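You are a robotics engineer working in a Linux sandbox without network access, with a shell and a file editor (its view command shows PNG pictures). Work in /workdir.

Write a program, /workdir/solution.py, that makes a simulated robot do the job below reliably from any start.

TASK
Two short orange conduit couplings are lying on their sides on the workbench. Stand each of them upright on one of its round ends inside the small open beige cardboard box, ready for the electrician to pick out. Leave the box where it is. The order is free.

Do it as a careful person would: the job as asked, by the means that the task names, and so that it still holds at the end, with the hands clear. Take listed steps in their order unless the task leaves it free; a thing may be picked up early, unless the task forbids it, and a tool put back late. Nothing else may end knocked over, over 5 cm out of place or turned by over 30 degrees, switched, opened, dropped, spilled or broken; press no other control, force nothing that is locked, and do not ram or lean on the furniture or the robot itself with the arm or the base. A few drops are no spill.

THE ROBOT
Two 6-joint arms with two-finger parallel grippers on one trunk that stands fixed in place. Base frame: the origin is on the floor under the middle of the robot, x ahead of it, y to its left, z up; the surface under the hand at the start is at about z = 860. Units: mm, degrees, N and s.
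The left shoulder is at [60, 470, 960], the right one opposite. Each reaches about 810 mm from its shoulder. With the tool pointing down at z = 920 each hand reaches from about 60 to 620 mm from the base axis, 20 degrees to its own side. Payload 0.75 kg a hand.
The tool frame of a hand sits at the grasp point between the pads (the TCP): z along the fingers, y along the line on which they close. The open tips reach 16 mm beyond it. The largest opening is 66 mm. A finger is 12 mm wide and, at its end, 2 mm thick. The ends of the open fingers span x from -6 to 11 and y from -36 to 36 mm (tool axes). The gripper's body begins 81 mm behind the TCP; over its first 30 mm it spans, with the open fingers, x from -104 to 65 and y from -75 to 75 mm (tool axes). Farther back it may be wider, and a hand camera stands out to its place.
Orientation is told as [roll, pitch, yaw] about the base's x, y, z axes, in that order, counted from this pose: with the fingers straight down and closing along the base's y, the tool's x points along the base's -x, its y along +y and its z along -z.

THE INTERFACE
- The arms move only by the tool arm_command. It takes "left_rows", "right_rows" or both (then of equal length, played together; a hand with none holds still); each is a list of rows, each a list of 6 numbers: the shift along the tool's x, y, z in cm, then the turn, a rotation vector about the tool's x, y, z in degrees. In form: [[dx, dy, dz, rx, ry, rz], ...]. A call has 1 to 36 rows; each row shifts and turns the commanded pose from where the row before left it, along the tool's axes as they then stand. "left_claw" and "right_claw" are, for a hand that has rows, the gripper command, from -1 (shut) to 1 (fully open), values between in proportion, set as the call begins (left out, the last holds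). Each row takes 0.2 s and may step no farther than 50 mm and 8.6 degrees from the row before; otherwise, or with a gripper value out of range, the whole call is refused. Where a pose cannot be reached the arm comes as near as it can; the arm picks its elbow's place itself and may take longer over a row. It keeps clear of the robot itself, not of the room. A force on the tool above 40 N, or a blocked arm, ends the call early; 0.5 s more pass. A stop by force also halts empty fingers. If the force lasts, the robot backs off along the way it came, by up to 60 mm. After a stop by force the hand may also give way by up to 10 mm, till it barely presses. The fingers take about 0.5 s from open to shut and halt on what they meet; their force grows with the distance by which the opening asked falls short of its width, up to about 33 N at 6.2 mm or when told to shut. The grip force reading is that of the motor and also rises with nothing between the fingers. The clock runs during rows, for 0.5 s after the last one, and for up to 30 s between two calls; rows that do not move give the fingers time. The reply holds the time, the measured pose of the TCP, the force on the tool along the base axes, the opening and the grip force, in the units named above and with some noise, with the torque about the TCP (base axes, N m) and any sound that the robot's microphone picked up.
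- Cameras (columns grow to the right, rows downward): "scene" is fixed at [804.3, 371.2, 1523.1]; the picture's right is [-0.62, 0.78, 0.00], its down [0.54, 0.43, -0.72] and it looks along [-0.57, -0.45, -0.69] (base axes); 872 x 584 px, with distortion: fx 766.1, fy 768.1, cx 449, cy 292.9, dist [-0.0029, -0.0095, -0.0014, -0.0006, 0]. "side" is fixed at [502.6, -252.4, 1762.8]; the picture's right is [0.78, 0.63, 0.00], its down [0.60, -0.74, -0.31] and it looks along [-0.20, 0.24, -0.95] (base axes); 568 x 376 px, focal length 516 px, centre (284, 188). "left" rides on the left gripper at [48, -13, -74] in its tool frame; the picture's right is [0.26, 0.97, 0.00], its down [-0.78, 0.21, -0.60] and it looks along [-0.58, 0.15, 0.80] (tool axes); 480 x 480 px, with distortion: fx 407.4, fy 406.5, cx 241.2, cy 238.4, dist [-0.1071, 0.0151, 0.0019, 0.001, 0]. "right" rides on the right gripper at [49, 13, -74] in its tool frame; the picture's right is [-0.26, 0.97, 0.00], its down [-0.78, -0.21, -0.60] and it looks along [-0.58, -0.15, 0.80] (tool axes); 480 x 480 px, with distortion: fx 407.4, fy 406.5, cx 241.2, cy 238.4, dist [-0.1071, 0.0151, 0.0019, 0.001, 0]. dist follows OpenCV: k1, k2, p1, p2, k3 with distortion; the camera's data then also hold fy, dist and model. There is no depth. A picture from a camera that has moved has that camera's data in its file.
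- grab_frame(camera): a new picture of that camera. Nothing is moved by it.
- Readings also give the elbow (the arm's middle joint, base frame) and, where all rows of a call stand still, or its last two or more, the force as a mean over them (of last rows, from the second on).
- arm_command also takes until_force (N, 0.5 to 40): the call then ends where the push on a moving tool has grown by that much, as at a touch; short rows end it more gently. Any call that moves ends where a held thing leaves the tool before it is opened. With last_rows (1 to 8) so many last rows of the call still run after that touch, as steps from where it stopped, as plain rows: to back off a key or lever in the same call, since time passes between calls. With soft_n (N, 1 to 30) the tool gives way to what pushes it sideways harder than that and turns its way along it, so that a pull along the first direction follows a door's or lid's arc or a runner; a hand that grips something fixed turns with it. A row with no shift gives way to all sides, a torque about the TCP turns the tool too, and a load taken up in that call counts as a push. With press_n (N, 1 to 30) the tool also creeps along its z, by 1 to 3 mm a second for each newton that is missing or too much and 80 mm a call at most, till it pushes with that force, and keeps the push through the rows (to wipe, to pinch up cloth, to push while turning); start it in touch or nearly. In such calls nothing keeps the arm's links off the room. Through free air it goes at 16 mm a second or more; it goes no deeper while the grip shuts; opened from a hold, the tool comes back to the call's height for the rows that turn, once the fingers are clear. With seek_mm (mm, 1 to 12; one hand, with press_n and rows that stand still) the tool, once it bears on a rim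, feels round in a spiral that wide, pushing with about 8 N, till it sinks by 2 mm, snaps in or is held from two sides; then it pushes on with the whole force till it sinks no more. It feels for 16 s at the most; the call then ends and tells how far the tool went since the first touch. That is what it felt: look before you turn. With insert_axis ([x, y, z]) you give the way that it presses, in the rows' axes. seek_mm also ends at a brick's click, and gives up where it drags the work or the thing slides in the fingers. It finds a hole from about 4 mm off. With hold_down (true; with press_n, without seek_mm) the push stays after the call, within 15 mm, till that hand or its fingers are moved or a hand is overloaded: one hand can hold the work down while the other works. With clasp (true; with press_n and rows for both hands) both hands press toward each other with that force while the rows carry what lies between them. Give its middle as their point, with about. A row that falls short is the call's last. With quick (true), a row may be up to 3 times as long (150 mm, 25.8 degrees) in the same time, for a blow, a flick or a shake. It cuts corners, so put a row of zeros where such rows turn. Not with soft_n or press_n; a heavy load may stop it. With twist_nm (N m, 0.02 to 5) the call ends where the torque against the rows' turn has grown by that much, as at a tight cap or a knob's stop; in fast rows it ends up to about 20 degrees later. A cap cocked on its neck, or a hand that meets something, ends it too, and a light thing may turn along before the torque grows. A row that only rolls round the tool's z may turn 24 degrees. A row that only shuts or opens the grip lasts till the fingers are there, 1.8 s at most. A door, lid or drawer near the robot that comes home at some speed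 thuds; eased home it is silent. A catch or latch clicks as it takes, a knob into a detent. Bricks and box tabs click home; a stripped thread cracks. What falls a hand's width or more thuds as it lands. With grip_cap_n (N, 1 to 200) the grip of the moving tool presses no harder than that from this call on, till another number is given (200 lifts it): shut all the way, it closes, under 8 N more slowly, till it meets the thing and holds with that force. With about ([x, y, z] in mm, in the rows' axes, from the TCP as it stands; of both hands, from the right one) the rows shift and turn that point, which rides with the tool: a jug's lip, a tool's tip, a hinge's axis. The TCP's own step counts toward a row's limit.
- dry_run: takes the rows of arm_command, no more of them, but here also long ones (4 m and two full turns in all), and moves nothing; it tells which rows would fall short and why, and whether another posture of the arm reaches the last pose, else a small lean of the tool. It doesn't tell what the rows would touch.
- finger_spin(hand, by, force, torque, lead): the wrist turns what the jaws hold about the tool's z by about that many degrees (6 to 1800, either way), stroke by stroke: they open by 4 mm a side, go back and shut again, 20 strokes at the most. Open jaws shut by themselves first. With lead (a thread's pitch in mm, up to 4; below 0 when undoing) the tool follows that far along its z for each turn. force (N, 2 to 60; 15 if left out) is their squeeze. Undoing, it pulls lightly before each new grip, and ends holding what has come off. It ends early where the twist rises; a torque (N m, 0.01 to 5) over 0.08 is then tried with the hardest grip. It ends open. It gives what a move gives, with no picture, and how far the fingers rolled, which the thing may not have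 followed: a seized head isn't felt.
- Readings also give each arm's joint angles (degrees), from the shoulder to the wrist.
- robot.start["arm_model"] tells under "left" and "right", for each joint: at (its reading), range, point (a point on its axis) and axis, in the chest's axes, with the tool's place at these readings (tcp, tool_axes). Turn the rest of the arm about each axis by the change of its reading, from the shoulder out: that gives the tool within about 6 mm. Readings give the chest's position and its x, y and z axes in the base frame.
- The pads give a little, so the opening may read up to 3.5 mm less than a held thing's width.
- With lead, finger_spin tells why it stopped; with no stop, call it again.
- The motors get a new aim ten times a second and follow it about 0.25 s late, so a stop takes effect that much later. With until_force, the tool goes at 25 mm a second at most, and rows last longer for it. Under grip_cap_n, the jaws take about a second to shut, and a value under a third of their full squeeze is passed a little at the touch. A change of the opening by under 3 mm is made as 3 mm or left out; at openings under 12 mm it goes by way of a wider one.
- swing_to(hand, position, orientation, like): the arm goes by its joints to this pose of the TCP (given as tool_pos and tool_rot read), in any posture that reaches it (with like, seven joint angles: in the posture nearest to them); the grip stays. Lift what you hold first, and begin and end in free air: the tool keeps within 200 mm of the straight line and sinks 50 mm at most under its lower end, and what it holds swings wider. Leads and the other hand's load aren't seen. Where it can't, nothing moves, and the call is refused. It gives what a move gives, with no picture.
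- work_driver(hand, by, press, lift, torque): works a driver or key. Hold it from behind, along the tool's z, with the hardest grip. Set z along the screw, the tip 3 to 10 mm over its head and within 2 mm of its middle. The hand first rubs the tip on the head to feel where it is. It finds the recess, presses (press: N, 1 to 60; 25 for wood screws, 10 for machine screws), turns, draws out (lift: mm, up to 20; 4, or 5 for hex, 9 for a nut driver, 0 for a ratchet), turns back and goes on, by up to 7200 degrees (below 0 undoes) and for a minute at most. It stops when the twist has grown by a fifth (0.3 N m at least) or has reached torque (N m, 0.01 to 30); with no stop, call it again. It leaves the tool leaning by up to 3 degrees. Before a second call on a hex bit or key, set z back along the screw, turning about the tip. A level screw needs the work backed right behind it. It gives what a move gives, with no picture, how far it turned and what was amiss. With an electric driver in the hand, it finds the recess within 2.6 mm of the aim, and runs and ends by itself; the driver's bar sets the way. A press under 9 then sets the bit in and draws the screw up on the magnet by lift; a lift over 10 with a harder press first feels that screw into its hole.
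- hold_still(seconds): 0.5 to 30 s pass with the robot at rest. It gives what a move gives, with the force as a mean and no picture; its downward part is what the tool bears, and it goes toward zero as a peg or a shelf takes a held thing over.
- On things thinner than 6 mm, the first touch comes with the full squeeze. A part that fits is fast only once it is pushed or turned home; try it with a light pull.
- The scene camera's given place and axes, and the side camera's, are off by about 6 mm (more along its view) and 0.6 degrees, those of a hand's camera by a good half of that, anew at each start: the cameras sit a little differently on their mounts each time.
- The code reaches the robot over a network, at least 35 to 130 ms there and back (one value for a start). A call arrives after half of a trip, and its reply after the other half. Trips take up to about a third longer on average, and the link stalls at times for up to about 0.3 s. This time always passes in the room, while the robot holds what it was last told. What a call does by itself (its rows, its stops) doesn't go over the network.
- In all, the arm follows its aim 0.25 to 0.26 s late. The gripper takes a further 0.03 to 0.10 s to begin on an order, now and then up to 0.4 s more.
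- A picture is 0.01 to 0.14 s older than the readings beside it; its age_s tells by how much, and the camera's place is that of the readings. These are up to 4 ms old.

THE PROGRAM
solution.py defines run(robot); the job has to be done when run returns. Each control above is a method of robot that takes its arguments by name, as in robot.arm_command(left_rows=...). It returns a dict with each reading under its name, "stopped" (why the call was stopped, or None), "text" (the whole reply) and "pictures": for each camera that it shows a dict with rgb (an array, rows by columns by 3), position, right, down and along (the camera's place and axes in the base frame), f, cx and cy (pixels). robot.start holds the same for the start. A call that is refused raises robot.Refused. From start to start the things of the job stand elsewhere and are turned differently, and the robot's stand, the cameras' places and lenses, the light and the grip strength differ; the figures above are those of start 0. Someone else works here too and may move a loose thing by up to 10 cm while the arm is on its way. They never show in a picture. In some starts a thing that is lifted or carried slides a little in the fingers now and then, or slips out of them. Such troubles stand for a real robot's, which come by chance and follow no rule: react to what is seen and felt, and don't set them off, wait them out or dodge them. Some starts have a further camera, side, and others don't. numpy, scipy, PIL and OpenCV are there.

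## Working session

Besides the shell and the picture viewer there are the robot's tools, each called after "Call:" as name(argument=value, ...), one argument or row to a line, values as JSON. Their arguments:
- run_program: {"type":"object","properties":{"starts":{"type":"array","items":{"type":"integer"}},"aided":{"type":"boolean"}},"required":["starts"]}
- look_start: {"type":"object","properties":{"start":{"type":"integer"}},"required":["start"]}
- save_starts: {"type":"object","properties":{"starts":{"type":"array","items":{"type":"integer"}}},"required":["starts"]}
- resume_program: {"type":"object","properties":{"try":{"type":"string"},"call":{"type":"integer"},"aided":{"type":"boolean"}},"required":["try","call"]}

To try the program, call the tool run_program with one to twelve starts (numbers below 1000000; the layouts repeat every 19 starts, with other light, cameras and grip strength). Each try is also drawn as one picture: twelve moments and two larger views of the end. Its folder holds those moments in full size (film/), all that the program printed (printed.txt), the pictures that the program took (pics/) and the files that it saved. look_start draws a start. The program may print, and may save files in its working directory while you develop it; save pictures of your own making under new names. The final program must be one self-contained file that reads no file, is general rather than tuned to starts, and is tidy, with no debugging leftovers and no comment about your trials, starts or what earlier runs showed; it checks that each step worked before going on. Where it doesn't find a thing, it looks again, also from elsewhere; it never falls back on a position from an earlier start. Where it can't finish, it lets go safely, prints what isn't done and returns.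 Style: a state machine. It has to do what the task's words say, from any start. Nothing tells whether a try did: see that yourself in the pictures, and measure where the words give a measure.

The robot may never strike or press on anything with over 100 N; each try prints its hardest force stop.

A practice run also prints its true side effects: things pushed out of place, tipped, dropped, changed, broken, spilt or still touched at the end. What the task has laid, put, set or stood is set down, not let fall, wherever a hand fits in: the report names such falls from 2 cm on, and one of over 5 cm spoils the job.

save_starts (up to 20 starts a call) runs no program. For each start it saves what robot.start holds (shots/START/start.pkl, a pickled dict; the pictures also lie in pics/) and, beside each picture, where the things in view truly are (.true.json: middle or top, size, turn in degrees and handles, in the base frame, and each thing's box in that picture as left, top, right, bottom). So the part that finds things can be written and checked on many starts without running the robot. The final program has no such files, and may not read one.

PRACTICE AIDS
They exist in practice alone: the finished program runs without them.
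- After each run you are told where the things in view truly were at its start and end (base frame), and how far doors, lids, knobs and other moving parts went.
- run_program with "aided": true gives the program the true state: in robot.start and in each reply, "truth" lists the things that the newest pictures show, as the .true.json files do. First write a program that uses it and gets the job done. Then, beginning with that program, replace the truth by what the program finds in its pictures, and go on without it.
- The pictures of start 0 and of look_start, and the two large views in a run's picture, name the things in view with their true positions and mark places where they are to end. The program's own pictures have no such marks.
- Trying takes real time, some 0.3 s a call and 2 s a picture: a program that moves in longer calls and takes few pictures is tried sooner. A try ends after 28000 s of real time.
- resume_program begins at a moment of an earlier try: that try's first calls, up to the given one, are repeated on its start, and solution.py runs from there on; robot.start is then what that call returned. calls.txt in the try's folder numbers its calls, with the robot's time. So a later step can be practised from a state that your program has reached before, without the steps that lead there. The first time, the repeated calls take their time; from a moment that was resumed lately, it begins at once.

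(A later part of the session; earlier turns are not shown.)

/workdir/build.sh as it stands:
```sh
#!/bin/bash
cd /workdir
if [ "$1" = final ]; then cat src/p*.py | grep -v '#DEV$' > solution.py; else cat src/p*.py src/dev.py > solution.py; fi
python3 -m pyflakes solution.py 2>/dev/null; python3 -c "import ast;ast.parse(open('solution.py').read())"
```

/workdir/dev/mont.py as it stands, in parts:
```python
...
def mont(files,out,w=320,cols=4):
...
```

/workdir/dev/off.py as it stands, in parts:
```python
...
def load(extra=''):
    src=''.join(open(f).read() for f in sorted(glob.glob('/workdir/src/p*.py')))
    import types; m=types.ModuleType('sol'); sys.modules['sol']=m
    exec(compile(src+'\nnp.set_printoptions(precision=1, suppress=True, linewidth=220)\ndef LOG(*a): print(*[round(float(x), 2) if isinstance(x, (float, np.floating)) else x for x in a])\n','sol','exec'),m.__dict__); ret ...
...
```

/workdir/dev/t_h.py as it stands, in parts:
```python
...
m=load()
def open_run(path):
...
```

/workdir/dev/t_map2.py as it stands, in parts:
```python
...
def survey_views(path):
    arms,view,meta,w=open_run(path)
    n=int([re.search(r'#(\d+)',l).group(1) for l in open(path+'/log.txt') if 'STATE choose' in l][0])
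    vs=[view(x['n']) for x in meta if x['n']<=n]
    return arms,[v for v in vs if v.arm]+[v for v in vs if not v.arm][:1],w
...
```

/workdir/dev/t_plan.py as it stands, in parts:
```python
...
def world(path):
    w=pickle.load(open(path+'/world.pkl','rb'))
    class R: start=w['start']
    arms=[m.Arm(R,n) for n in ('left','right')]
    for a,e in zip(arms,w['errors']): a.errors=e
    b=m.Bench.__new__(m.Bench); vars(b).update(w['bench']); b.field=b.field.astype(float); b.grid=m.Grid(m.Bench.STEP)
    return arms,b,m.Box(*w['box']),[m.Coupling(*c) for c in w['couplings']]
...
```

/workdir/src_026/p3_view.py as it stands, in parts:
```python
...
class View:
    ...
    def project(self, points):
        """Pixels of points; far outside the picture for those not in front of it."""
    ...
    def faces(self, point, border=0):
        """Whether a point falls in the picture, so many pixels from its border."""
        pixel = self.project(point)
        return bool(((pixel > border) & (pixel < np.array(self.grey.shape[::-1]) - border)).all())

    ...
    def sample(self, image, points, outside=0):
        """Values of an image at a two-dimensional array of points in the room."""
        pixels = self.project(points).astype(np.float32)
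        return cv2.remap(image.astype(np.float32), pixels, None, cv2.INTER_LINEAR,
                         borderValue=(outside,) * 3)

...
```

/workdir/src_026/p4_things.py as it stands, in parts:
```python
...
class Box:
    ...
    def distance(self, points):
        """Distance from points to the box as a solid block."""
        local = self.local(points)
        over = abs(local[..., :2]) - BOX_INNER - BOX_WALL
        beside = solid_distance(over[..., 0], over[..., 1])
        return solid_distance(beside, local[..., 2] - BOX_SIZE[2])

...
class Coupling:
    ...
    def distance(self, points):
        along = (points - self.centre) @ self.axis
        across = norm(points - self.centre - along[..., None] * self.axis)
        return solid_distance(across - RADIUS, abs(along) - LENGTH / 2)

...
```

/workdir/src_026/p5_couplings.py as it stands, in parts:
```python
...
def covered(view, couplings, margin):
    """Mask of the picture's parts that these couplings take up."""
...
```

View /workdir/pics/m.png

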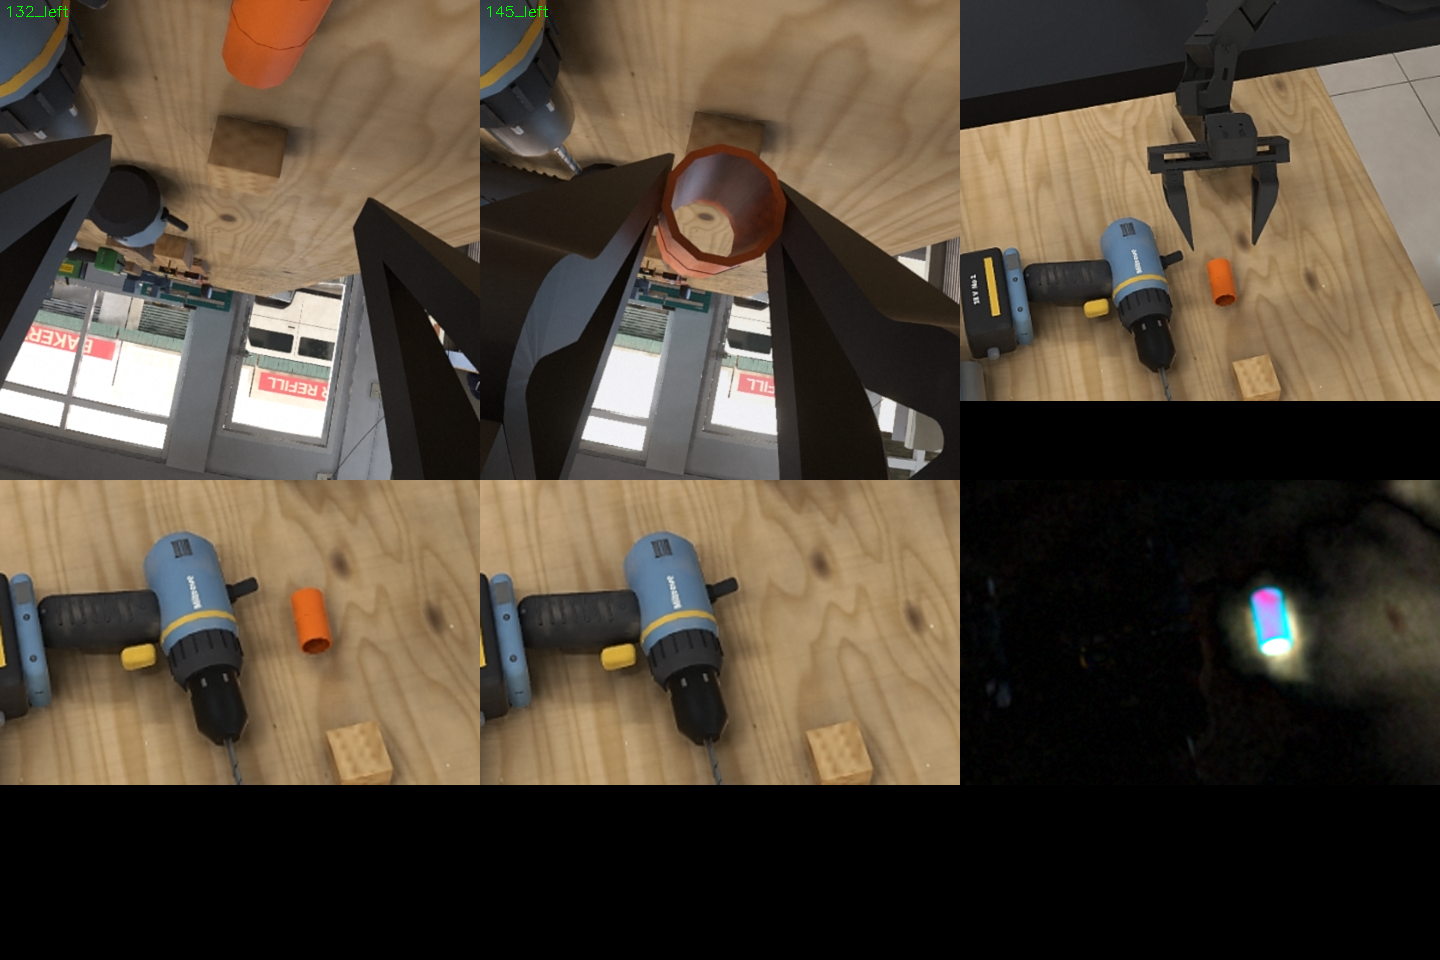

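```bash
cd /workdir && cat dev/t_plan.py; echo ----; cat dev/base.py; echo ----; cat dev/off.py; echo ----; cat src/dev.py; grep -n "#DEV" src/p*.py | cut -c1-190
```

```text
import sys,re,time; sys.path.insert(0,'/workdir/dev')
from t_h import *
def world(path):
    w=pickle.load(open(path+'/world.pkl','rb'))
    class R: start=w['start']
    arms=[m.Arm(R,n) for n in ('left','right')]
    for a,e in zip(arms,w['errors']): a.errors=e
    b=m.Bench.__new__(m.Bench); vars(b).update(w['bench']); b.field=b.field.astype(float); b.grid=m.Grid(m.Bench.STEP)
    return arms,b,m.Box(*w['box']),[m.Coupling(*c) for c in w['couplings']]
def short(mv,S):
    g=mv.grasp.axis; k='B' if S.in_box(mv.place) else 'S' if mv.place.upright else 'L'
    op=S.roomiest_opening(mv); cl=S.clearances(mv.arm,mv.p[None],mv.R[None],op,S.in_box(mv.place))[:,0]
    return k+('(%d/%d)'%(cl[2],min(cl[3],9)) if k=='B' else '') , mv.arm.name[0]+('E' if abs(g[1])>.7 else str(round(np.degrees(np.arctan2(-g[0],-g[2])))))
def chain(arms,bench,box,cs):
    out=[];tot=0
    cs=sorted(cs,key=lambda c:m.norm(c.centre[:2]-box.xy))
    for i in range(len(cs)):
        P=m.Planner(arms,m.Surroundings(bench,box,cs[:i]+cs[i+1:])); s=''
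        for k in range(5):
            mv=P.pick(cs[i],[])
            if k==0: tot+=mv.cost
            if not np.isfinite(mv.cost): s+=' INF'; break
            mv.arm.q=mv.arm.solve(mv.p,mv.R); pl=P.place(mv.arm,mv.grasp); cs[i]=pl.place
            a,b=short(pl,P.around); s+=f' {b}>{a}'
            if P.around.in_box(pl.place): break
        out.append(s)
    return '%.1f'%tot+' ;'.join(out)
if __name__=='__main__':
    for path in sys.argv[2:]:
        r=[]
        for low in sys.argv[1].split(','):
            arms,b,box,cs=world(path)
            for a in arms: a.low[2]=float(low)
            r.append(chain(arms,b,box,cs).ljust(62))
        print(path[-7:],'|'.join(r),flush=True)
----
import pickle, time
import cv2
import numpy as np
from scipy.spatial.transform import Rotation as Rot
np.set_printoptions(precision=1,suppress=True,linewidth=200)
DOWN = np.diag([-1.0, 1.0, -1.0])
def rot(axis, deg):
    return Rot.from_euler(axis, deg, degrees=True).as_matrix()
def from_rpy(rpy):
    return Rot.from_euler('xyz', rpy, degrees=True).as_matrix() @ DOWN
def tool_R(az, tilt, roll):
    return rot('z', az) @ rot('y', -tilt) @ DOWN @ rot('z', roll)
LO=np.array([-175,-104,2,-175,-105,-175.]); HI=np.array([175,70,178,175,126,175.])
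def fk(q,s):
    R=rot('z',-s*q[0])@rot('y',q[1]); t=np.array([60,470*s,960])+R@[60,0,300]
    R=R@rot('y',q[2]); t=t+R@[0,0,300]
    R=R@rot('z',-s*q[3])@rot('y',q[4])@rot('z',-s*q[5])
    return t+R@[0,0,199.7],R
def ik(p,R,s):
    w=np.array(p)-R[:,2]*199.7-[60,470*s,960]
    h=np.degrees(np.arctan2(w[1],w[0])); r=np.hypot(w[0],w[1]); d=np.linalg.norm(w); a=np.hypot(60,300); b=300
    if d>a+b-1: return None
    e=np.degrees(np.arccos((d*d-a*a-b*b)/(2*a*b))); sh=np.degrees(np.arctan2(r,w[2])-np.arccos((a*a+d*d-b*b)/(2*a*d)))
    q1=sh-11.31; q2=e+11.31
    M=(rot('z',h)@rot('y',q1+q2)).T@R
    A,B,C=Rot.from_matrix(M).as_euler('ZYZ',degrees=True)
    q=np.array([-s*h,q1,q2,-s*A,B,-s*C])
    return q if (q>LO+4).all() and (q<HI-4).all() else None
class Hand:
    def __init__(s, robot, name):
        s.robot, s.name, s.s = robot, name, 1 if name=='left' else -1
        s.log = []
        s.take(robot.start)
        s.qc = s.q.copy()
        s.cam=s.R.T@(robot.start['pictures'][name]['position']-s.p); s.along=s.R.T@robot.start['pictures'][name]['along']
    def take(s, r):
        s.r = r
        s.p = np.array(r[s.name + '_tool_pos']); s.R = from_rpy(r[s.name + '_tool_rot']); s.q=np.delete(r[s.name+'_joint angles'],2)
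    def rows(s, q, mm=40, deg=8):
        n=1
        while True:
            P=[fk(s.qc+(q-s.qc)*i/n,s.s) for i in range(n+1)]
            rows=np.array([np.r_[a[1].T@(b[0]-a[0])/10,np.degrees(Rot.from_matrix(a[1].T@b[1]).as_rotvec())] for a,b in zip(P,P[1:])])
            k=max(np.linalg.norm(rows[:,:3],axis=1).max()*10/mm,np.linalg.norm(rows[:,3:],axis=1).max()/deg)
            if k<=1: break
            n=max(n+1,int(n*k))
        s.qc=np.array(q,float)
        return rows.tolist()
    def goq(s, q, still=2, mm=40, deg=8, claw=None, quiet=False, **kw):
        q0=s.q.copy()
        rows = s.rows(q, mm, deg) + [[0.0] * 6] * still
        if claw is not None: kw[s.name + '_claw'] = claw
        for i in range(0, len(rows), 36):
            r = s.robot.arm_command(**{s.name + '_rows': rows[i:i + 36]}, **kw)
            s.take(r)
        msg=[l for l in r['text'].split('\n') if not l.startswith(('left_','right_','chest','clock')) and 'allow a turn' not in l]
        s.log.append(dict(qc=s.qc.copy(),q=s.q.copy(),q0=q0,r={k:v for k,v in r.items() if k not in('pictures','truth')}))
        if not quiet or msg: print(s.name, 't', r['clock'], 'dq',s.q-q0,'qc-q', s.qc-s.q, 'F', r[s.name + '_contact_force'], r['stopped'], msg)
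        return r
----
import sys, glob, os, pickle, json
def load(extra=''):
    src=''.join(open(f).read() for f in sorted(glob.glob('/workdir/src/p*.py')))
    import types; m=types.ModuleType('sol'); sys.modules['sol']=m
    exec(compile(src+'\nnp.set_printoptions(precision=1, suppress=True, linewidth=220)\ndef LOG(*a): print(*[round(float(x), 2) if isinstance(x, (float, np.floating)) else x for x in a])\n','sol','exec'),m.__dict__); return m
class Fake:
    def __init__(s,n): s.start=pickle.load(open(f'/workdir/shots/{n}/start.pkl','rb'))
def truth(n):
    th={}
    for f in glob.glob(f'/workdir/shots/{n}/pics/*.true.json'):
        for t in json.load(open(f))['things']: th[(t['name'],tuple(t['centre']))]=t
    return list(th.values())
def survey(m, path):
    d=pickle.load(open(path+'/survey.pkl','rb'))
    class R: start=d['start']
    arms=[m.Arm(R,'left'),m.Arm(R,'right')]
    for i,a in enumerate(arms): a.errors=d['x'][18*i:18*i+18]
    views=[]; th={}
    for name,pic,tr in d['pics']:
        v=m.View(pic,{'left':arms[0],'right':arms[1]}.get(name)); v.place(d['x'][-6:]); views.append(v)
        for t in tr: th[(t['name'],tuple(t['centre']))]=t
    return arms,views,list(th.values())
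----
import pickle, time, traceback
np.set_printoptions(precision=1, suppress=True, linewidth=250)
_log = open('log.txt', 'w')
_t0 = time.time()
_last = {}
def _f(x):
    if isinstance(x, (float, np.floating)): return round(float(x), 2)
    if isinstance(x, Coupling): return 'C(%.1f %.1f %.1f|%.2f %.2f %.2f)' % (*x.centre, *x.axis)
    if isinstance(x, Box): return 'B(%.1f %.1f %.1f)' % (*x.xy, x.yaw)
    if isinstance(x, tuple): return '(' + ' '.join(str(_f(y)) for y in x) + ')'
    return x
def LOG(*a):
    print(f"[{_last.get('clock', 0):.0f}#{_last.get('n', 0)}]", *[_f(x) for x in a], file=_log, flush=True)
_forces = open('forces.txt', 'w')
def FORCE(arm, reply):
    print(_last.get('n', 0), arm.name, *arm.q.round(1), *reply[arm.name + '_contact_force'], int(bool(reply['stopped'])), file=_forces, flush=True)
def _things():
    return [t for t in _last.get('truth') or [] if 'coupling' in t['name'] or 'open box' in t['name']]
def TRUTH(job):
    return ' '.join('%s%s y%s t%s' % (t['name'][0], [round(c) for c in t['centre']], t.get('yaw'), t.get('tilt')) for t in _things())
def TRUE_GRASP(job):
    return TRUTH(job)
def SHOW(mv, S):
    R = mv.R; op = S.roomiest_opening(mv)
    cl = S.clearances(mv.arm, mv.p[None], R[None], op, S.in_box(mv.place))[:, 0]
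    kind = 'box' + str(S.box.local(mv.place.centre)[:2].round()) if S.in_box(mv.place) else ('stand' if mv.place.upright else 'lie') + str(mv.place.centre[:2].round())
    g = mv.grasp.axis
    return f"{mv.arm.name} {'END' if abs(g[1]) > .7 else round(np.degrees(np.arctan2(-g[0], -g[2])))} {kind} tilt {np.degrees(np.arccos(min(1,-R[2,2]))):.0f} op {op:.0f} cl {np.minimum(cl,99).round().astype(int)} c {mv.cost:.1f} q {mv.arm.solve(mv.p, R).round()}"
def SAVE(job):
    h = job.bench.debug[3]; im = cv2.applyColorMap((h * 3).astype(np.uint8), cv2.COLORMAP_JET); im[h == 0] = 90; im[job.bench.room > 36] = 200; im[~job.bench.debug[2]] = 0
    im = cv2.resize(im, None, fx=2, fy=2, interpolation=cv2.INTER_NEAREST)
    px = lambda p: tuple(((p[:2] - job.bench.grid.origin) / 2)[::-1].astype(int).tolist())
    cv2.polylines(im, [np.array([px(c) for c in job.box.corners(BOX_INNER + 3, 0)])], True, (255, 0, 255), 1)
    for c in job.couplings: cv2.line(im, px(c.centre - c.axis * 22), px(c.centre + c.axis * 22), (255, 0, 255), 3)
    cv2.imwrite('map.png', im)
    pickle.dump(dict(bench=job.bench, box=(job.box.xy, job.box.yaw), couplings=[(c.centre, c.axis) for c in job.couplings], errors=[a.errors for a in job.arms], scene=job.calibration.scene_error, start={k: v for k, v in job.robot.start.items()}) | dict(bench={k: (v.astype(np.float16) if k == 'field' else v) for k, v in vars(job.bench).items() if k != 'grid'}), open('world.pkl', 'wb'))
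class Spy:
    def __init__(s, robot): s._r = robot; s.start = robot.start; s.Refused = robot.Refused; s.meta = []
    def __getattr__(s, name):
        f = getattr(s._r, name)
        def call(**k):
            r = f(**k); _last['n'] = _last.get('n', 0) + 1
            for key in ('truth', 'clock'):
                if r.get(key): _last[key] = r[key]
            for n in ('left', 'right'):
                if n + '_width' in r: _last[n] = r[n + '_width']
            if name == 'grab_frame':
                pic = r['pictures'][k['camera']]
                s.meta.append(dict(n=_last['n'], camera=k['camera'], pic={a: b for a, b in pic.items() if a != 'rgb'}, width=_last.get(k['camera']), truth=r.get('truth')))
            elif 'sound' in r['text'].lower() or 'thud' in r['text']: LOG('SOUND', [l for l in r['text'].split('\n') if 'sound' in l.lower() or 'thud' in l])
            return r
        return call
_run = run
def run(robot):
    spy = Spy(robot)
    try: _run(spy)
    except Exception:
        LOG('CRASH', traceback.format_exc()); raise
    finally:
        pickle.dump(spy.meta, open('meta.pkl', 'wb')); LOG('END real', time.time() - _t0)
MODE = None
def INJECT(job, state):
    if not MODE: return state
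    st = _last.setdefault('inj', dict(rng=np.random.default_rng(int(abs(sum(job.robot.start['left_tool_pos'])) * 10)), done=set()))
    rng, done, name = st['rng'], st['done'], state.__name__
    def offset(p, room, others):
        for _ in range(500):
            d = turn(2, rng.uniform(0, 360))[:, 0] * rng.uniform(12, 100)
            if job.bench.room_at((p + d)[None])[0] > room and all(norm((p + d - o)[:2]) > 95 for o in others): return d
        return np.zeros(3)
    if 'stale' in MODE and name == 'choose' and 'c' not in done:
        done.add('c')
        job.couplings = [lying(*(c.centre + offset(c.centre, 35, [job.box.centre]))[:2], heading(c.axis) + rng.uniform(-20, 20)) for c in job.couplings]
        LOG('INJECT stale couplings', *job.couplings)
    if 'stale' in MODE and name == 'carry' and 'b' not in done and job.planner.around.in_box(job.planner.place(job.active, job.held).place):
        done.add('b'); job.box = Box(job.box.xy + offset(job.box.centre, 40, [c.centre for c in job.couplings])[:2], job.box.yaw + rng.uniform(-15, 15))
        job.planner = Planner(job.arms, Surroundings(job.bench, job.box, job.couplings)); LOG('INJECT stale box', job.box)
    if 'drop' in MODE and name == 'aim' and 'd' not in done and job.box.contains(job.move.place.centre) == ('box' in MODE) and ('second' not in MODE or job.finished()):
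        done.add('d'); arm = job.active
        if 'box' in MODE:
            p, R = arm.pose(); c = job.held.moved(p, R).centre
            T = max((from_vector(R[:, 1] * a) for a in (30, -30)), key=lambda T: arm.solve(c + T @ (p - c), T @ R)[2] + 300 * min(arm.solve(c + T @ (p - c), T @ R)[4] - 15, 0))
            arm.slide(c + T @ (p - c) + 5 * UP, T @ R)
        arm.open_to(50); arm.grip(); LOG('INJECT drop', TRUTH(job))
    return state
src/p2_arm.py:125:            LOG('REFUSED', traceback.format_exc()[-300:])  #DEV
src/p2_arm.py:148:            FORCE(self, reply)  #DEV
src/p2_arm.py:150:                LOG('STOP', self.name, reply['stopped'], [l for l in reply['text'].split('\n') if 'reach' in l], self.q, self.width)  #DEV
src/p2_arm.py:181:            LOG('   settle', here - p, to_vector(axes @ R.T))  #DEV
src/p2_arm.py:186:        LOG('   settled', self.pose()[0] - p)  #DEV
src/p3_view.py:208:        LOG('calib', len(good), good.mean(), np.median(norm(misses(x))), self.agreeing, *[a.errors for a in self.arms], self.scene_error)  #DEV
src/p4_things.py:183:    LOG('    box', *[(fit, fit.evidence) for fit in fits])  #DEV
src/p5_couplings.py:98:    LOG('  fit', resting, misfit, leaning, least)  #DEV
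src/p5_couplings.py:128:    LOG('    mouth', best, shifts[k, 2], np.round(100 * contrasts).astype(int))  #DEV
src/p5_couplings.py:144:    LOG('  lean', np.degrees(np.arccos(axis[2] / norm(axis))), 'sight', np.degrees(np.arccos((view.t - top)[2] / norm(view.t - top))), mouth.max(), foot.max())  #DEV
src/p5_couplings.py:186:    LOG('    grasp', fit.x * spread, -fit.fun)  #DEV
src/p5_couplings.py:204:    LOG('    seen', np.round(orange * 100).astype(int), np.round(bare * 100).astype(int))  #DEV
src/p5_couplings.py:215:    LOG('    gone?', [np.round(colour_shares(points, view, box, np.False_), 2).ravel().tolist() for view in views])  #DEV
src/p6_bench.py:69:        self.debug = wooden, agreeing, top, solid.sum(0) * self.STEP  #DEV
src/p8_job.py:34:            LOG('STATE', state.__name__, TRUTH(self))  #DEV
src/p8_job.py:36:                state = INJECT(self, state)  #DEV
src/p8_job.py:39:                LOG('BROKE', traceback.format_exc())  #DEV
src/p8_job.py:49:        LOG('SETBACK', trouble)  #DEV
src/p8_job.py:95:                LOG('   blocked', height, arm.pose()[0] - p)  #DEV
src/p8_job.py:102:            LOG('   low', arm.pose()[0] - move.p)  #DEV
src/p8_job.py:217:            LOG('  observe', len(views), box if box.sure else None, *guesses, len(self.couplings))  #DEV
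src/p8_job.py:244:            LOG('  doubt', moved)  #DEV
src/p8_job.py:254:        before = self.held  #DEV
src/p8_job.py:257:        LOG('  held', arm.width, before, self.held, self.held.moved(*arm.pose()), TRUE_GRASP(self))  #DEV
src/p8_job.py:313:        SAVE(self)  #DEV
src/p8_job.py:328:                LOG('  pick', squeeze, SHOW(self.move, self.planner.around))  #DEV
src/p8_job.py:351:            LOG('  gripped', arm.width, grasp)  #DEV
src/p8_job.py:372:        LOG('  place', SHOW(move, self.planner.around))  #DEV
src/p8_job.py:395:        before = self.move.p  #DEV
src/p8_job.py:397:        LOG('  eased', self.move.p[2] - before[2])  #DEV
src/p8_job.py:401:        LOG('  down', TRUE_GRASP(self))  #DEV
```

```bash
cd /workdir && ls shots; python3 - <<'E'
import json,glob
for f in sorted(glob.glob('shots/9/**/*.true.json',recursive=True))[:4]:
    t=json.load(open(f))
    t=t if isinstance(t,list) else t.get('things',t)
    for x in t:
        if 'drill' in str(x.get('name','')) or 'coupling' in str(x.get('name','')): print(f[-22:],x)
E
for d in runs/*_start*; do s=${d##*start}; s=${s%%[!0-9]*}; if [ $((s%19)) = 9 ]; then echo $d; fi; done
```

```text
0
1
10
11
12
13
14
15
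16
17
18
19
2
20
21
22
23
24
25
26
27
28
29
3
30
31
32
33
34
35
36
37
4
5
6
7
8
9
ics/000_left.true.json {'name': 'conduit coupling', 'centre': [288.0, -123.0, 873.0], 'size': [45.0, 26.0, 26.0], 'yaw': 113.0, 'tilt': 0, 'foot_top_z': [860.0, 886.0]}
ics/000_left.true.json {'name': 'conduit coupling', 'centre': [549.0, 24.0, 873.0], 'size': [45.0, 26.0, 26.0], 'yaw': -7.0, 'tilt': 0, 'foot_top_z': [860.0, 886.0], 'box': [88, 274, 123, 322]}
ics/000_left.true.json {'name': 'cordless drill direction switch', 'centre': [520.0, -25.0, 896.0], 'handles': [[520.0, -19.0, 898.0]], 'moves': 'turns', 'axis': [-1.0, 0.0, 0.0], 'pivot': [520.0, -39.0, 891.0], 'now': 0.0, 'shut_open': [0.0, 40.0], 'box': [47, 280, 60, 294]}
ics/000_left.true.json {'name': 'cordless drill', 'centre': [527.0, -124.0, 891.0], 'size': [125.0, 62.0, 171.0], 'yaw': 0.0, 'tilt': 90, 'foot_top_z': [860.0, 922.0], 'box': [28, 305, 40, 328]}
ics/000_left.true.json {'name': 'cordless drill trigger', 'centre': [558.0, -120.0, 891.0], 'handles': [[565.0, -120.0, 891.0]], 'moves': 'slides', 'axis': [-1.0, 0.0, 0.0], 'now': -0.0, 'shut_open': [0.0, 7.0]}
ics/000_left.true.json {'name': 'cordless drill chuck', 'centre': [615.0, -70.0, 891.0], 'moves': 'turns', 'axis': [1.0, 0.0, 0.0], 'pivot': [591.0, -70.0, 891.0], 'now': 0.0, 'shut_open': [0.0, 360.0], 'box': [14, 324, 35, 381]}
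cs/000_right.true.json {'name': 'conduit coupling', 'centre': [288.0, -123.0, 873.0], 'size': [45.0, 26.0, 26.0], 'yaw': 113.0, 'tilt': 0, 'foot_top_z': [860.0, 886.0], 'box': [164, 19, 239, 92]}
cs/000_right.true.json {'name': 'conduit coupling', 'centre': [549.0, 24.0, 873.0], 'size': [45.0, 26.0, 26.0], 'yaw': -7.0, 'tilt': 0, 'foot_top_z': [860.0, 886.0], 'box': [394, 256, 424, 305]}
cs/000_right.true.json {'name': 'cordless drill direction switch', 'centre': [520.0, -25.0, 896.0], 'handles': [[520.0, -19.0, 898.0]], 'moves': 'turns', 'axis': [-1.0, 0.0, 0.0], 'pivot': [520.0, -39.0, 891.0], 'now': 0.0, 'shut_open': [0.0, 40.0], 'box': [351, 274, 379, 292]}
cs/000_right.true.json {'name': 'cordless drill', 'centre': [527.0, -124.0, 891.0], 'size': [125.0, 62.0, 171.0], 'yaw': 0.0, 'tilt': 90, 'foot_top_z': [860.0, 922.0], 'box': [170, 233, 355, 358]}
cs/000_right.true.json {'name': 'cordless drill trigger', 'centre': [558.0, -120.0, 891.0], 'handles': [[565.0, -120.0, 891.0]], 'moves': 'slides', 'axis': [-1.0, 0.0, 0.0], 'now': -0.0, 'shut_open': [0.0, 7.0], 'box': [263, 318, 290, 330]}
cs/000_right.true.json {'name': 'cordless drill chuck', 'centre': [615.0, -70.0, 891.0], 'moves': 'turns', 'axis': [1.0, 0.0, 0.0], 'pivot': [591.0, -70.0, 891.0], 'now': 0.0, 'shut_open': [0.0, 360.0], 'box': [311, 341, 348, 388]}
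cs/000_scene.true.json {'name': 'conduit coupling', 'centre': [288.0, -123.0, 873.0], 'size': [45.0, 26.0, 26.0], 'yaw': 113.0, 'tilt': 0, 'foot_top_z': [860.0, 886.0], 'box': [352, 344, 392, 377]}
cs/000_scene.true.json {'name': 'conduit coupling', 'centre': [549.0, 24.0, 873.0], 'size': [45.0, 26.0, 26.0], 'yaw': -7.0, 'tilt': 0, 'foot_top_z': [860.0, 886.0], 'box': [523, 489, 556, 539]}
cs/000_scene.true.json {'name': 'cordless drill direction switch', 'centre': [520.0, -25.0, 896.0], 'handles': [[520.0, -19.0, 898.0]], 'moves': 'turns', 'axis': [-1.0, 0.0, 0.0], 'pivot': [520.0, -39.0, 891.0], 'now': 0.0, 'shut_open': [0.0, 40.0], 'box': [476, 482, 500, 502]}
cs/000_scene.true.json {'name': 'cordless drill', 'centre': [527.0, -124.0, 891.0], 'size': [125.0, 62.0, 171.0], 'yaw': 0.0, 'tilt': 90, 'foot_top_z': [860.0, 922.0], 'box': [315, 448, 490, 583]}
cs/000_scene.true.json {'name': 'cordless drill trigger', 'centre': [558.0, -120.0, 891.0], 'handles': [[565.0, -120.0, 891.0]], 'moves': 'slides', 'axis': [-1.0, 0.0, 0.0], 'now': -0.0, 'shut_open': [0.0, 7.0], 'box': [398, 534, 424, 554]}
cs/000_scene.true.json {'name': 'cordless drill chuck', 'centre': [615.0, -70.0, 891.0], 'moves': 'turns', 'axis': [1.0, 0.0, 0.0], 'pivot': [591.0, -70.0, 891.0], 'now': 0.0, 'shut_open': [0.0, 360.0], 'box': [447, 554, 495, 597]}
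ics/000_side.true.json {'name': 'conduit coupling', 'centre': [288.0, -123.0, 873.0], 'size': [45.0, 26.0, 26.0], 'yaw': 113.0, 'tilt': 0, 'foot_top_z': [860.0, 886.0], 'box': [239, 199, 254, 213]}
ics/000_side.true.json {'name': 'conduit coupling', 'centre': [549.0, 24.0, 873.0], 'size': [45.0, 26.0, 26.0], 'yaw': -7.0, 'tilt': 0, 'foot_top_z': [860.0, 886.0], 'box': [328, 280, 342, 300]}
ics/000_side.true.json {'name': 'cordless drill direction switch', 'centre': [520.0, -25.0, 896.0], 'handles': [[520.0, -19.0, 898.0]], 'moves': 'turns', 'axis': [-1.0, 0.0, 0.0], 'pivot': [520.0, -39.0, 891.0], 'now': 0.0, 'shut_open': [0.0, 40.0], 'box': [307, 281, 318, 288]}
ics/000_side.true.json {'name': 'cordless drill', 'centre': [527.0, -124.0, 891.0], 'size': [125.0, 62.0, 171.0], 'yaw': 0.0, 'tilt': 90, 'foot_top_z': [860.0, 922.0], 'box': [235, 264, 313, 326]}
ics/000_side.true.json {'name': 'cordless drill trigger', 'centre': [558.0, -120.0, 891.0], 'handles': [[565.0, -120.0, 891.0]], 'moves': 'slides', 'axis': [-1.0, 0.0, 0.0], 'now': -0.0, 'shut_open': [0.0, 7.0], 'box': [274, 306, 285, 314]}
ics/000_side.true.json {'name': 'cordless drill chuck', 'centre': [615.0, -70.0, 891.0], 'moves': 'turns', 'axis': [1.0, 0.0, 0.0], 'pivot': [591.0, -70.0, 891.0], 'now': 0.0, 'shut_open': [0.0, 360.0], 'box': [295, 316, 317, 366]}
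runs/003_start9
runs/004_start9
runs/005_start9
runs/010_start9
runs/012_start541
runs/027_start7001
```

```bash
cd /workdir && cp solution.py final_027.py && ./build.sh && tail -3 solution.py | cut -c1-100
```

```text
            arm.slide(c + T @ (p - c) + 5 * UP, T @ R)
        arm.open_to(50); arm.grip(); LOG('INJECT drop', TRUTH(job))
    return state
```

Call:
run_program(
  starts=[7001,9,28],
  aided=true,
)

```text
start 7001: the program ran to its end; ended at 228 s after 132 calls; force stops 0; side effects: none; picture: runs/028_start7001/film.png
truly, at the start (base frame, mm): conduit coupling middle [288.0, -123.0, 873.0], turned 113.0 degrees; small open box middle [349.0, 69.0, 885.0], turned 10.0 degrees; conduit coupling middle [549.0, 24.0, 873.0], turned -7.0 degrees; cordless drill direction switch middle [520.0, -25.0, 896.0], turned to 0.0 degrees (shut 0.0, open 40.0); cordless drill middle [527.0, -124.0, 891.0], turned 0.0 degrees; battery charger middle [400.0, -340.0, 889.0], turned -180.0 degrees; cordless drill trigger middle [558.0, -120.0, 891.0], slid to -0.0 (shut 0.0, open 7.0); battery pack middle [524.0, -235.0, 891.0], turned 0.0 degrees; cordless drill chuck middle [615.0, -70.0, 891.0], turned to 0.0 degrees (shut 0.0, open 360.0); pack one charge check button middle [579.0, -236.0, 879.0], slid to -0.0 (shut 0.0, open 4.0); battery charger plug middle [325.0, -538.0, 1020.0], turned -180.0 degrees
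truly, at the end (base frame, mm): conduit coupling middle [361.0, 76.0, 886.0], turned -63.0 degrees; small open box middle [349.0, 69.0, 885.0], turned 10.0 degrees; conduit coupling middle [330.0, 65.0, 886.0], turned -2.0 degrees; battery charger plug middle [325.0, -538.0, 1020.0], turned -180.0 degrees; battery charger cord middle [348.0, -492.0, 894.0]; battery charger middle [400.0, -340.0, 889.0], turned -180.0 degrees; battery pack middle [524.0, -235.0, 891.0], turned 0.0 degrees; pack one charge check button middle [579.0, -236.0, 879.0], slid to -0.0 (shut 0.0, open 4.0); battery pack middle [624.0, -465.0, 891.0], turned 0.0 degrees
truly, parts that move: cordless drill direction switch turns from 0 (shut) to 40 (open) degrees: 0 at the start, 0 to 0 on the way, 0 at the end; cordless drill trigger slides from 0 (shut) to 7 (open) mm: -0 at the start, -0 to -0 on the way, -0 at the end; cordless drill chuck turns from 0 (shut) to 360 (open) degrees: 0 at the start, 0 to 0 on the way, 0 at the end; pack one charge check button slides from 0 (shut) to 4 (open) mm: -0 at the start, -0 to -0 on the way, -0 at the end; impact driver direction switch turns from 0 (shut) to 40 (open) degrees: 0 at the start, 0 to 0 on the way, 0 at the end; brad nailer trigger slides from 0 (shut) to 7 (open) mm: -0 at the start, -0 to -0 on the way, -0 at the end; nailer safety nose slides from 0 (shut) to 6 (open) mm: -0 at the start, -0 to -0 on the way, -0 at the end
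Both couplings stand upright in the box.

start 9: the program ran to its end; ended at 300 s after 165 calls; force stops 0; side effects: none; picture: runs/028_start9/film.png
truly, at the start (base frame, mm): conduit coupling middle [288.0, -123.0, 873.0], turned 113.0 degrees; small open box middle [349.0, 69.0, 885.0], turned 10.0 degrees; conduit coupling middle [549.0, 24.0, 873.0], turned -7.0 degrees; cordless drill direction switch middle [520.0, -25.0, 896.0], turned to 0.0 degrees (shut 0.0, open 40.0); cordless drill middle [527.0, -124.0, 891.0], turned 0.0 degrees; battery charger middle [400.0, -340.0, 889.0], turned -180.0 degrees; cordless drill trigger middle [558.0, -120.0, 891.0], slid to -0.0 (shut 0.0, open 7.0); battery pack middle [524.0, -235.0, 891.0], turned 0.0 degrees; cordless drill chuck middle [615.0, -70.0, 891.0], turned to 0.0 degrees (shut 0.0, open 360.0); pack one charge check button middle [579.0, -236.0, 879.0], slid to -0.0 (shut 0.0, open 4.0); battery charger plug middle [325.0, -538.0, 1020.0], turned -180.0 degrees
truly, at the end (base frame, mm): conduit coupling middle [336.0, 66.0, 886.0], turned 95.0 degrees; small open box middle [349.0, 69.0, 885.0], turned 10.0 degrees; conduit coupling middle [370.0, 71.0, 886.0], turned -44.0 degrees; battery charger plug middle [325.0, -538.0, 1020.0], turned -180.0 degrees; battery charger cord middle [348.0, -492.0, 894.0]; battery charger middle [400.0, -340.0, 889.0], turned -180.0 degrees; battery pack middle [524.0, -235.0, 891.0], turned 0.0 degrees; pack one charge check button middle [579.0, -236.0, 879.0], slid to -0.0 (shut 0.0, open 4.0); battery pack middle [624.0, -465.0, 891.0], turned 0.0 degrees
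truly, parts that move: cordless drill direction switch turns from 0 (shut) to 40 (open) degrees: 0 at the start, 0 to 0 on the way, 0 at the end; cordless drill trigger slides from 0 (shut) to 7 (open) mm: -0 at the start, -0 to -0 on the way, -0 at the end; cordless drill chuck turns from 0 (shut) to 360 (open) degrees: 0 at the start, 0 to 0 on the way, 0 at the end; pack one charge check button slides from 0 (shut) to 4 (open) mm: -0 at the start, -0 to -0 on the way, -0 at the end; impact driver direction switch turns from 0 (shut) to 40 (open) degrees: 0 at the start, 0 to 0 on the way, 0 at the end; brad nailer trigger slides from 0 (shut) to 7 (open) mm: -0 at the start, -0 to -0 on the way, -0 at the end; nailer safety nose slides from 0 (shut) to 6 (open) mm: -0 at the start, -0 to -0 on the way, -0 at the end
Both couplings stand upright in the box.

start 28: the program ran to its end; ended at 279 s after 159 calls; force stops 0; side effects: none; picture: runs/028_start28/film.png
truly, at the start (base frame, mm): conduit coupling middle [288.0, -123.0, 873.0], turned 113.0 degrees; small open box middle [349.0, 69.0, 885.0], turned 10.0 degrees; conduit coupling middle [549.0, 24.0, 873.0], turned -7.0 degrees; cordless drill middle [527.0, -124.0, 891.0], turned 0.0 degrees; battery charger middle [400.0, -340.0, 889.0], turned -180.0 degrees; cordless drill direction switch middle [520.0, -25.0, 896.0], turned to 0.0 degrees (shut 0.0, open 40.0); battery pack middle [524.0, -235.0, 891.0], turned 0.0 degrees; cordless drill trigger middle [558.0, -120.0, 891.0], slid to -0.0 (shut 0.0, open 7.0); cordless drill chuck middle [615.0, -70.0, 891.0], turned to 0.0 degrees (shut 0.0, open 360.0); battery charger plug middle [325.0, -538.0, 1020.0], turned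 -180.0 degrees; battery charger cord middle [348.0, -492.0, 894.0]
truly, at the end (base frame, mm): conduit coupling middle [366.0, 64.0, 886.0], turned 24.0 degrees; small open box middle [349.0, 69.0, 885.0], turned 10.0 degrees; conduit coupling middle [327.0, 64.0, 886.0], turned -29.0 degrees; battery charger plug middle [325.0, -538.0, 1020.0], turned -180.0 degrees; battery charger cord middle [348.0, -492.0, 894.0]; battery charger middle [400.0, -340.0, 889.0], turned -180.0 degrees; battery pack middle [524.0, -235.0, 891.0], turned 0.0 degrees; battery pack middle [624.0, -465.0, 891.0], turned 0.0 degrees
truly, parts that move: cordless drill direction switch turns from 0 (shut) to 40 (open) degrees: 0 at the start, 0 to 0 on the way, 0 at the end; cordless drill trigger slides from 0 (shut) to 7 (open) mm: -0 at the start, -0 to -0 on the way, -0 at the end; cordless drill chuck turns from 0 (shut) to 360 (open) degrees: 0 at the start, 0 to 0 on the way, 0 at the end; impact driver direction switch turns from 0 (shut) to 40 (open) degrees: 0 at the start, 0 to 0 on the way, 0 at the end; pack one charge check button slides from 0 (shut) to 4 (open) mm: -0 at the start, -0 to -0 on the way, -0 at the end; brad nailer trigger slides from 0 (shut) to 7 (open) mm: -0 at the start, -0 to -0 on the way, -0 at the end; nailer safety nose slides from 0 (shut) to 6 (open) mm: -0 at the start, -0 to -0 on the way, -0 at the end; impact driver trigger slides from 0 (shut) to 7 (open) mm: -0 at the start, -0 to -0 on the way, -0 at the end
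Both couplings stand upright in the box.
```

```bash
cd /workdir && for d in runs/028_start*; do echo $d; grep "  pick\|  place\|SETBACK\|gripped\|blocked\|STOP" $d/log.txt | cut -c1-150; done; cat dev/t_h.py | head -50
cat > dev/t_lever.py <<'E'
import sys; sys.path.insert(0,'/workdir/dev')
from t_plan import *
np.set_printoptions(precision=0,linewidth=220,suppress=True)
for path in sys.argv[1:]:
    arms,b,box,cs=world(path)
    print(path)
    ys=np.arange(-40,9,4.)
    print('   y',ys)
    for z in (866,878,890,898,906,914):
        print(z,b.distance(np.array([[520,y,z] for y in ys])))
E
python3 dev/t_lever.py runs/028_start*
```

```text
runs/028_start28
[87#41]   pick 0.0 right 46 lie[ 292. -125.] tilt 44 op 46 cl [ 4 13 25 99] c 2.5 q [ 70.  42.  72. -26. 101. -38.]
[106#49]   gripped 25.5 C(11.5 0.5 17.1|-0.72 0.00 -0.69)
[108#51]   place right 48 stand[348. -44.] tilt 48 op 46 cl [25 28 46 96] c 1.6 q [  39.   47.   60.   47.   95. -115.]
[137#71]   pick 0.0 left 20 stand[346. -44.] tilt 20 op 46 cl [28 86 31 99] c 1.3 q [61. 37. 66. -0. 58.  1.]
[165#82]   gripped 25.8 C(8.3 -0.4 22.6|-0.34 -0.00 -0.94)
[167#84]   place left 22 box[14. -7.] tilt 22 op 35 cl [30 89  2 99] c 0.4 q [55. 21. 93. -8. 46. 20.]
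[186#98]   pick 0.0 left -46 lie[553.  22.] tilt 44 op 46 cl [ 4 20 28 53] c 2.5 q [ 52.  48.  60. -43.  48.  68.]
[205#109]   gripped 25.5 C(-5.0 0.1 16.2|-0.72 -0.00 0.70)
[207#111]   place left -46 stand[456. 136.] tilt 46 op 46 cl [24 28 53 87] c 1.5 q [24. 45. 63. 44. 90. 66.]
[232#130]   pick 0.0 left 0 stand[457. 134.] tilt 0 op 46 cl [30 99 39 73] c 1.1 q [ 40.  37.  65.  -0.  80. -79.]
[252#141]   gripped 26.2 C(3.4 0.2 24.2|-0.00 0.00 -1.00)
[254#143]   place left 1 box[-21.  -0.] tilt 1 op 38 cl [33 99  3 15] c 0.2 q [  56.   30.   75.    1.   77. -114.]
runs/028_start7001
[91#45]   pick 0.0 right 46 lie[ 292. -124.] tilt 44 op 46 cl [ 4 13 25 99] c 2.5 q [ 70.  42.  72. -26. 101. -37.]
[113#56]   gripped 25.6 C(12.4 0.7 17.1|-0.72 -0.00 -0.69)
[115#58]   place right 42 box[14.  7.] tilt 42 op 33 cl [30 56  1 99] c 0.9 q [ 55.  35.  77.  34.  34. -44.]
[138#75]   pick 0.0 left -46 lie[553.  23.] tilt 44 op 46 cl [ 4 19 28 63] c 2.5 q [ 52.  48.  61. -43.  48.  68.]
[165#86]   gripped 25.6 C(-6.6 0.2 15.6|-0.72 0.00 0.70)
[168#88]   place left -46 stand[456. 136.] tilt 46 op 46 cl [24 28 52 80] c 1.5 q [24. 45. 63. 43. 90. 66.]
[187#103]   pick 0.0 left 0 stand[458. 135.] tilt 0 op 46 cl [30 99 60 78] c 1.1 q [40. 37. 65. -0. 80. 70.]
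[200#112]   gripped 26.0 C(3.5 -0.3 22.7|0.00 0.01 -1.00)
[202#114]   place left -2 box[-22.   0.] tilt 2 op 36 cl [31 99  3  9] c 0.2 q [55. 31. 74.  2. 77. 65.]
runs/028_start9
[90#43]   pick 0.0 right 46 lie[ 292. -125.] tilt 44 op 46 cl [ 4 13 25 99] c 2.5 q [ 70.  42.  72. -26. 101. -37.]
[116#56]   gripped 25.7 C(10.6 0.7 17.5|-0.72 0.00 -0.69)
[118#58]   place right 47 stand[360. -44.] tilt 47 op 46 cl [25 42 11 99] c 1.6 q [ 71.  33.  86. -51.  67. 108.]
[145#76]   pick 0.0 left 20 stand[360. -44.] tilt 20 op 46 cl [28 75 33 99] c 1.3 q [60. 39. 64. -0. 59. -1.]
[172#85]   gripped 25.9 C(8.1 0.1 22.6|-0.34 0.00 -0.94)
[174#87]   place left 16 box[-14.  -0.] tilt 16 op 36 cl [31 96  2 99] c 0.3 q [  50.   36.   66.   14.   87. -122.]
[201#104]   pick 0.0 left -46 lie[553.  22.] tilt 44 op 46 cl [ 4 21 29 77] c 2.5 q [ 52.  48.  60. -43.  48.  68.]
[222#113]   gripped 25.7 C(-4.1 -0.4 17.2|-0.72 -0.00 0.69)
[224#115]   place left -45 stand[456. 136.] tilt 45 op 46 cl [23 30 56 99] c 1.5 q [24. 45. 63. 42. 90. 66.]
[252#136]   pick 0.0 left 0 stand[457. 135.] tilt 0 op 46 cl [30 99 33 80] c 1.2 q [ 40.  37.  65.  -0.  80. -70.]
[271#146]   gripped 26.2 C(3.2 -0.5 23.6|-0.00 -0.00 -1.00)
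[273#148]   place left 1 box[22. -0.] tilt 1 op 38 cl [33 99  4 16] c 0.2 q [  52.   34.   69.    0.   79. -119.]
import sys, pickle, glob, numpy as np, cv2
sys.path.insert(0,'/workdir/dev')
from off import *; from mont import mont
m=load()
def open_run(path):
    w=pickle.load(open(path+'/world.pkl','rb')); meta=pickle.load(open(path+'/meta.pkl','rb'))
    class R: start=w['start']
    arms={n:m.Arm(R,n) for n in ('left','right')}
    for a,e in zip(arms.values(),w['errors']): a.errors=e
    files=[f for f in sorted(glob.glob(path+'/pics/*.png')) if not f.split('/')[-1].startswith('000')]
    assert len(files)==len(meta),(len(files),len(meta))
    def view(n):
        i=[k for k,x in enumerate(meta) if x['n']==n][0]; x=meta[i]
        pic=dict(x['pic'],rgb=cv2.imread(files[i])[...,::-1].copy())
        a=arms.get(x['camera'])
        if a: a.width=x['width']
        v=m.View(pic,a); v.place(w['scene']); v.truth=x['truth']; v.file=files[i]
        return v
    return arms,view,meta,w
if __name__=='__main__':
    arms,view,meta,w=open_run(sys.argv[1])
    ims=[]
    for n in map(int,sys.argv[2:]):
        v=view(n); im=v.rgb[...,::-1].copy()
        c,_=cv2.findContours(v.orange.astype(np.uint8),cv2.RETR_LIST,cv2.CHAIN_APPROX_NONE)
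        cv2.drawContours(im,c,-1,(255,255,0),1); cv2.putText(im,str(n),(5,20),0,.6,(0,255,0),2)
        ims.append(im)
    mont(ims,'/workdir/pics/m.png',480,3)
runs/028_start28
   y [-40. -36. -32. -28. -24. -20. -16. -12.  -8.  -4.   0.   4.   8.]
866 [-2. -2.  2.  4.  7. 11. 14. 18. 22. 26. 30. 34. 38.]
878 [-2. -2.  2.  4.  7. 11. 14. 18. 22. 26. 30. 34. 38.]
890 [-2. -2.  2.  4.  7. 11. 14. 18. 22. 26. 30. 34. 38.]
898 [-2.  2.  4.  7. 10. 13. 16. 20. 24. 27. 31. 35. 39.]
906 [ 6.  7.  9. 12. 15. 18. 21. 24. 27. 30. 34. 38. 41.]
914 [12. 14. 16. 18. 21. 24. 26. 29. 32. 35. 38. 41. 45.]
runs/028_start7001
   y [-40. -36. -32. -28. -24. -20. -16. -12.  -8.  -4.   0.   4.   8.]
866 [-2. -2.  2.  4.  7. 11. 14. 18. 22. 26. 30. 34. 38.]
878 [-2. -2.  2.  4.  7. 11. 14. 18. 22. 26. 30. 34. 38.]
890 [-2. -2.  2.  4.  7. 11. 14. 18. 22. 26. 30. 34. 38.]
898 [ 2.  4.  7.  8. 10. 13. 16. 20. 24. 27. 31. 35. 39.]
906 [ 7. 10. 12. 15. 16. 18. 21. 24. 27. 30. 34. 38. 41.]
914 [ 7. 11. 14. 18. 22. 25. 27. 30. 32. 35. 38. 41. 45.]
runs/028_start9
   y [-40. -36. -32. -28. -24. -20. -16. -12.  -8.  -4.   0.   4.   8.]
866 [-2. -2.  2.  6. 10. 14. 18. 22. 26. 30. 34. 38. 42.]
878 [-2. -2.  2.  6. 10. 14. 18. 22. 26. 30. 34. 38. 42.]
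890 [-2. -2.  2.  6. 10. 14. 18. 22. 26. 30. 34. 38. 42.]
898 [ 2.  2.  4.  7. 11. 14. 18. 22. 26. 30. 34. 38. 42.]
906 [ 7.  9. 11. 12. 15. 18. 21. 25. 28. 32. 36. 40. 44.]
914 [ 7. 11. 14. 18. 21. 24. 26. 29. 32. 36. 39. 43. 46.]
```

```bash
cd /workdir && cat > dev/t_lever2.py <<'E'
import sys; sys.path.insert(0,'/workdir/dev')
from t_h import *
path=sys.argv[1]
arms,view,meta,w=open_run(path)
cs=[m.Coupling(*c) for c in w['couplings']]
import re
n_map=[int(re.match(r'\[\d+#(\d+)',l).group(1)) for l in open(path+'/log.txt') if 'STATE choose' in l][0]
pts=np.array([[[520,y,891+(y+39)*0.36] for y in (-32,-28,-24,-20,-16,-12)]])
ims=[]
for x in meta:
    if x['n']>n_map: break
    v=view(x['n'])
    if not v.faces(pts[0,3],5): continue
    cov=m.covered(v,cs,1.0); bare=m.ndimage.binary_opening(v.wood|cov,np.ones((7,7)))
    print(x['n'],x['camera'],'wood',v.sample(v.wood,pts)[0],'cov',v.sample(cov,pts)[0],'bare',v.sample(bare,pts)[0])
    c=v.project(pts[0,3]); k=6
    M=np.float32([[k,0,150-k*c[0]],[0,k,150-k*c[1]]])
    im=cv2.warpAffine(v.rgb[...,::-1].copy(),M,(300,300),flags=cv2.INTER_CUBIC)
    b=cv2.warpAffine(bare.astype(np.uint8),M,(300,300),flags=cv2.INTER_NEAREST)
    cc,_=cv2.findContours(b,cv2.RETR_LIST,cv2.CHAIN_APPROX_NONE); cv2.drawContours(im,cc,-1,(255,255,0),1)
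    for p in v.project(pts[0]): cv2.circle(im,tuple(np.int32(M@[*p,1]).tolist()),2,(0,0,255),-1)
    cv2.putText(im,str(x['n']),(5,20),0,.6,(0,255,0),2); ims.append(im)
mont(ims,'/workdir/pics/m.png',300,5)
E
python3 dev/t_lever2.py runs/028_start7001
```

```text
5 scene wood [0.  0.  0.  0.1 1.  1. ] cov [0. 0. 0. 0. 0. 0.] bare [0.  0.  0.  0.1 1.  1. ]
9 left wood [0. 0. 0. 0. 0. 0.] cov [0. 0. 0. 0. 0. 0.] bare [0. 0. 0. 0. 0. 0.]
11 left wood [0. 0. 0. 0. 1. 1.] cov [0. 0. 0. 0. 0. 0.] bare [0. 0. 0. 0. 1. 1.]
15 left wood [0. 0. 0. 0. 0. 0.] cov [0. 0. 0. 0. 0. 0.] bare [0. 0. 0. 0. 0. 0.]
22 right wood [0. 0. 0. 0. 1. 1.] cov [0. 0. 0. 0. 0. 0.] bare [0. 0. 0. 0. 1. 1.]
24 right wood [0. 0. 0. 0. 1. 1.] cov [0. 0. 0. 0. 0. 0.] bare [0. 0. 0. 0. 1. 1.]
26 right wood [0. 0. 0. 0. 0. 0.] cov [0. 1. 1. 1. 1. 1.] bare [0. 1. 1. 1. 1. 1.]
28 right wood [0. 0. 0. 0. 0. 0.] cov [1. 1. 1. 1. 1. 1.] bare [1. 1. 1. 1. 1. 1.]
31 scene wood [0.  0.1 0.  0.5 1.  1. ] cov [0. 0. 0. 0. 0. 0.] bare [0.  0.1 0.  0.5 1.  1. ]
33 right wood [0.  0.  0.  0.  0.3 1. ] cov [0. 0. 0. 0. 0. 0.] bare [0.  0.  0.  0.  0.3 1. ]
39 right wood [0. 0. 0. 0. 1. 1.] cov [0. 0. 0. 0. 0. 0.] bare [0. 0. 0. 0. 1. 1.]
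41 right wood [0. 0. 0. 0. 1. 1.] cov [0. 0. 0. 0. 0. 0.] bare [0. 0. 0. 0. 1. 1.]
45 right wood [0.  0.  0.  0.  0.9 1. ] cov [0. 0. 0. 0. 0. 0.] bare [0.  0.  0.  0.  0.2 1. ]
```

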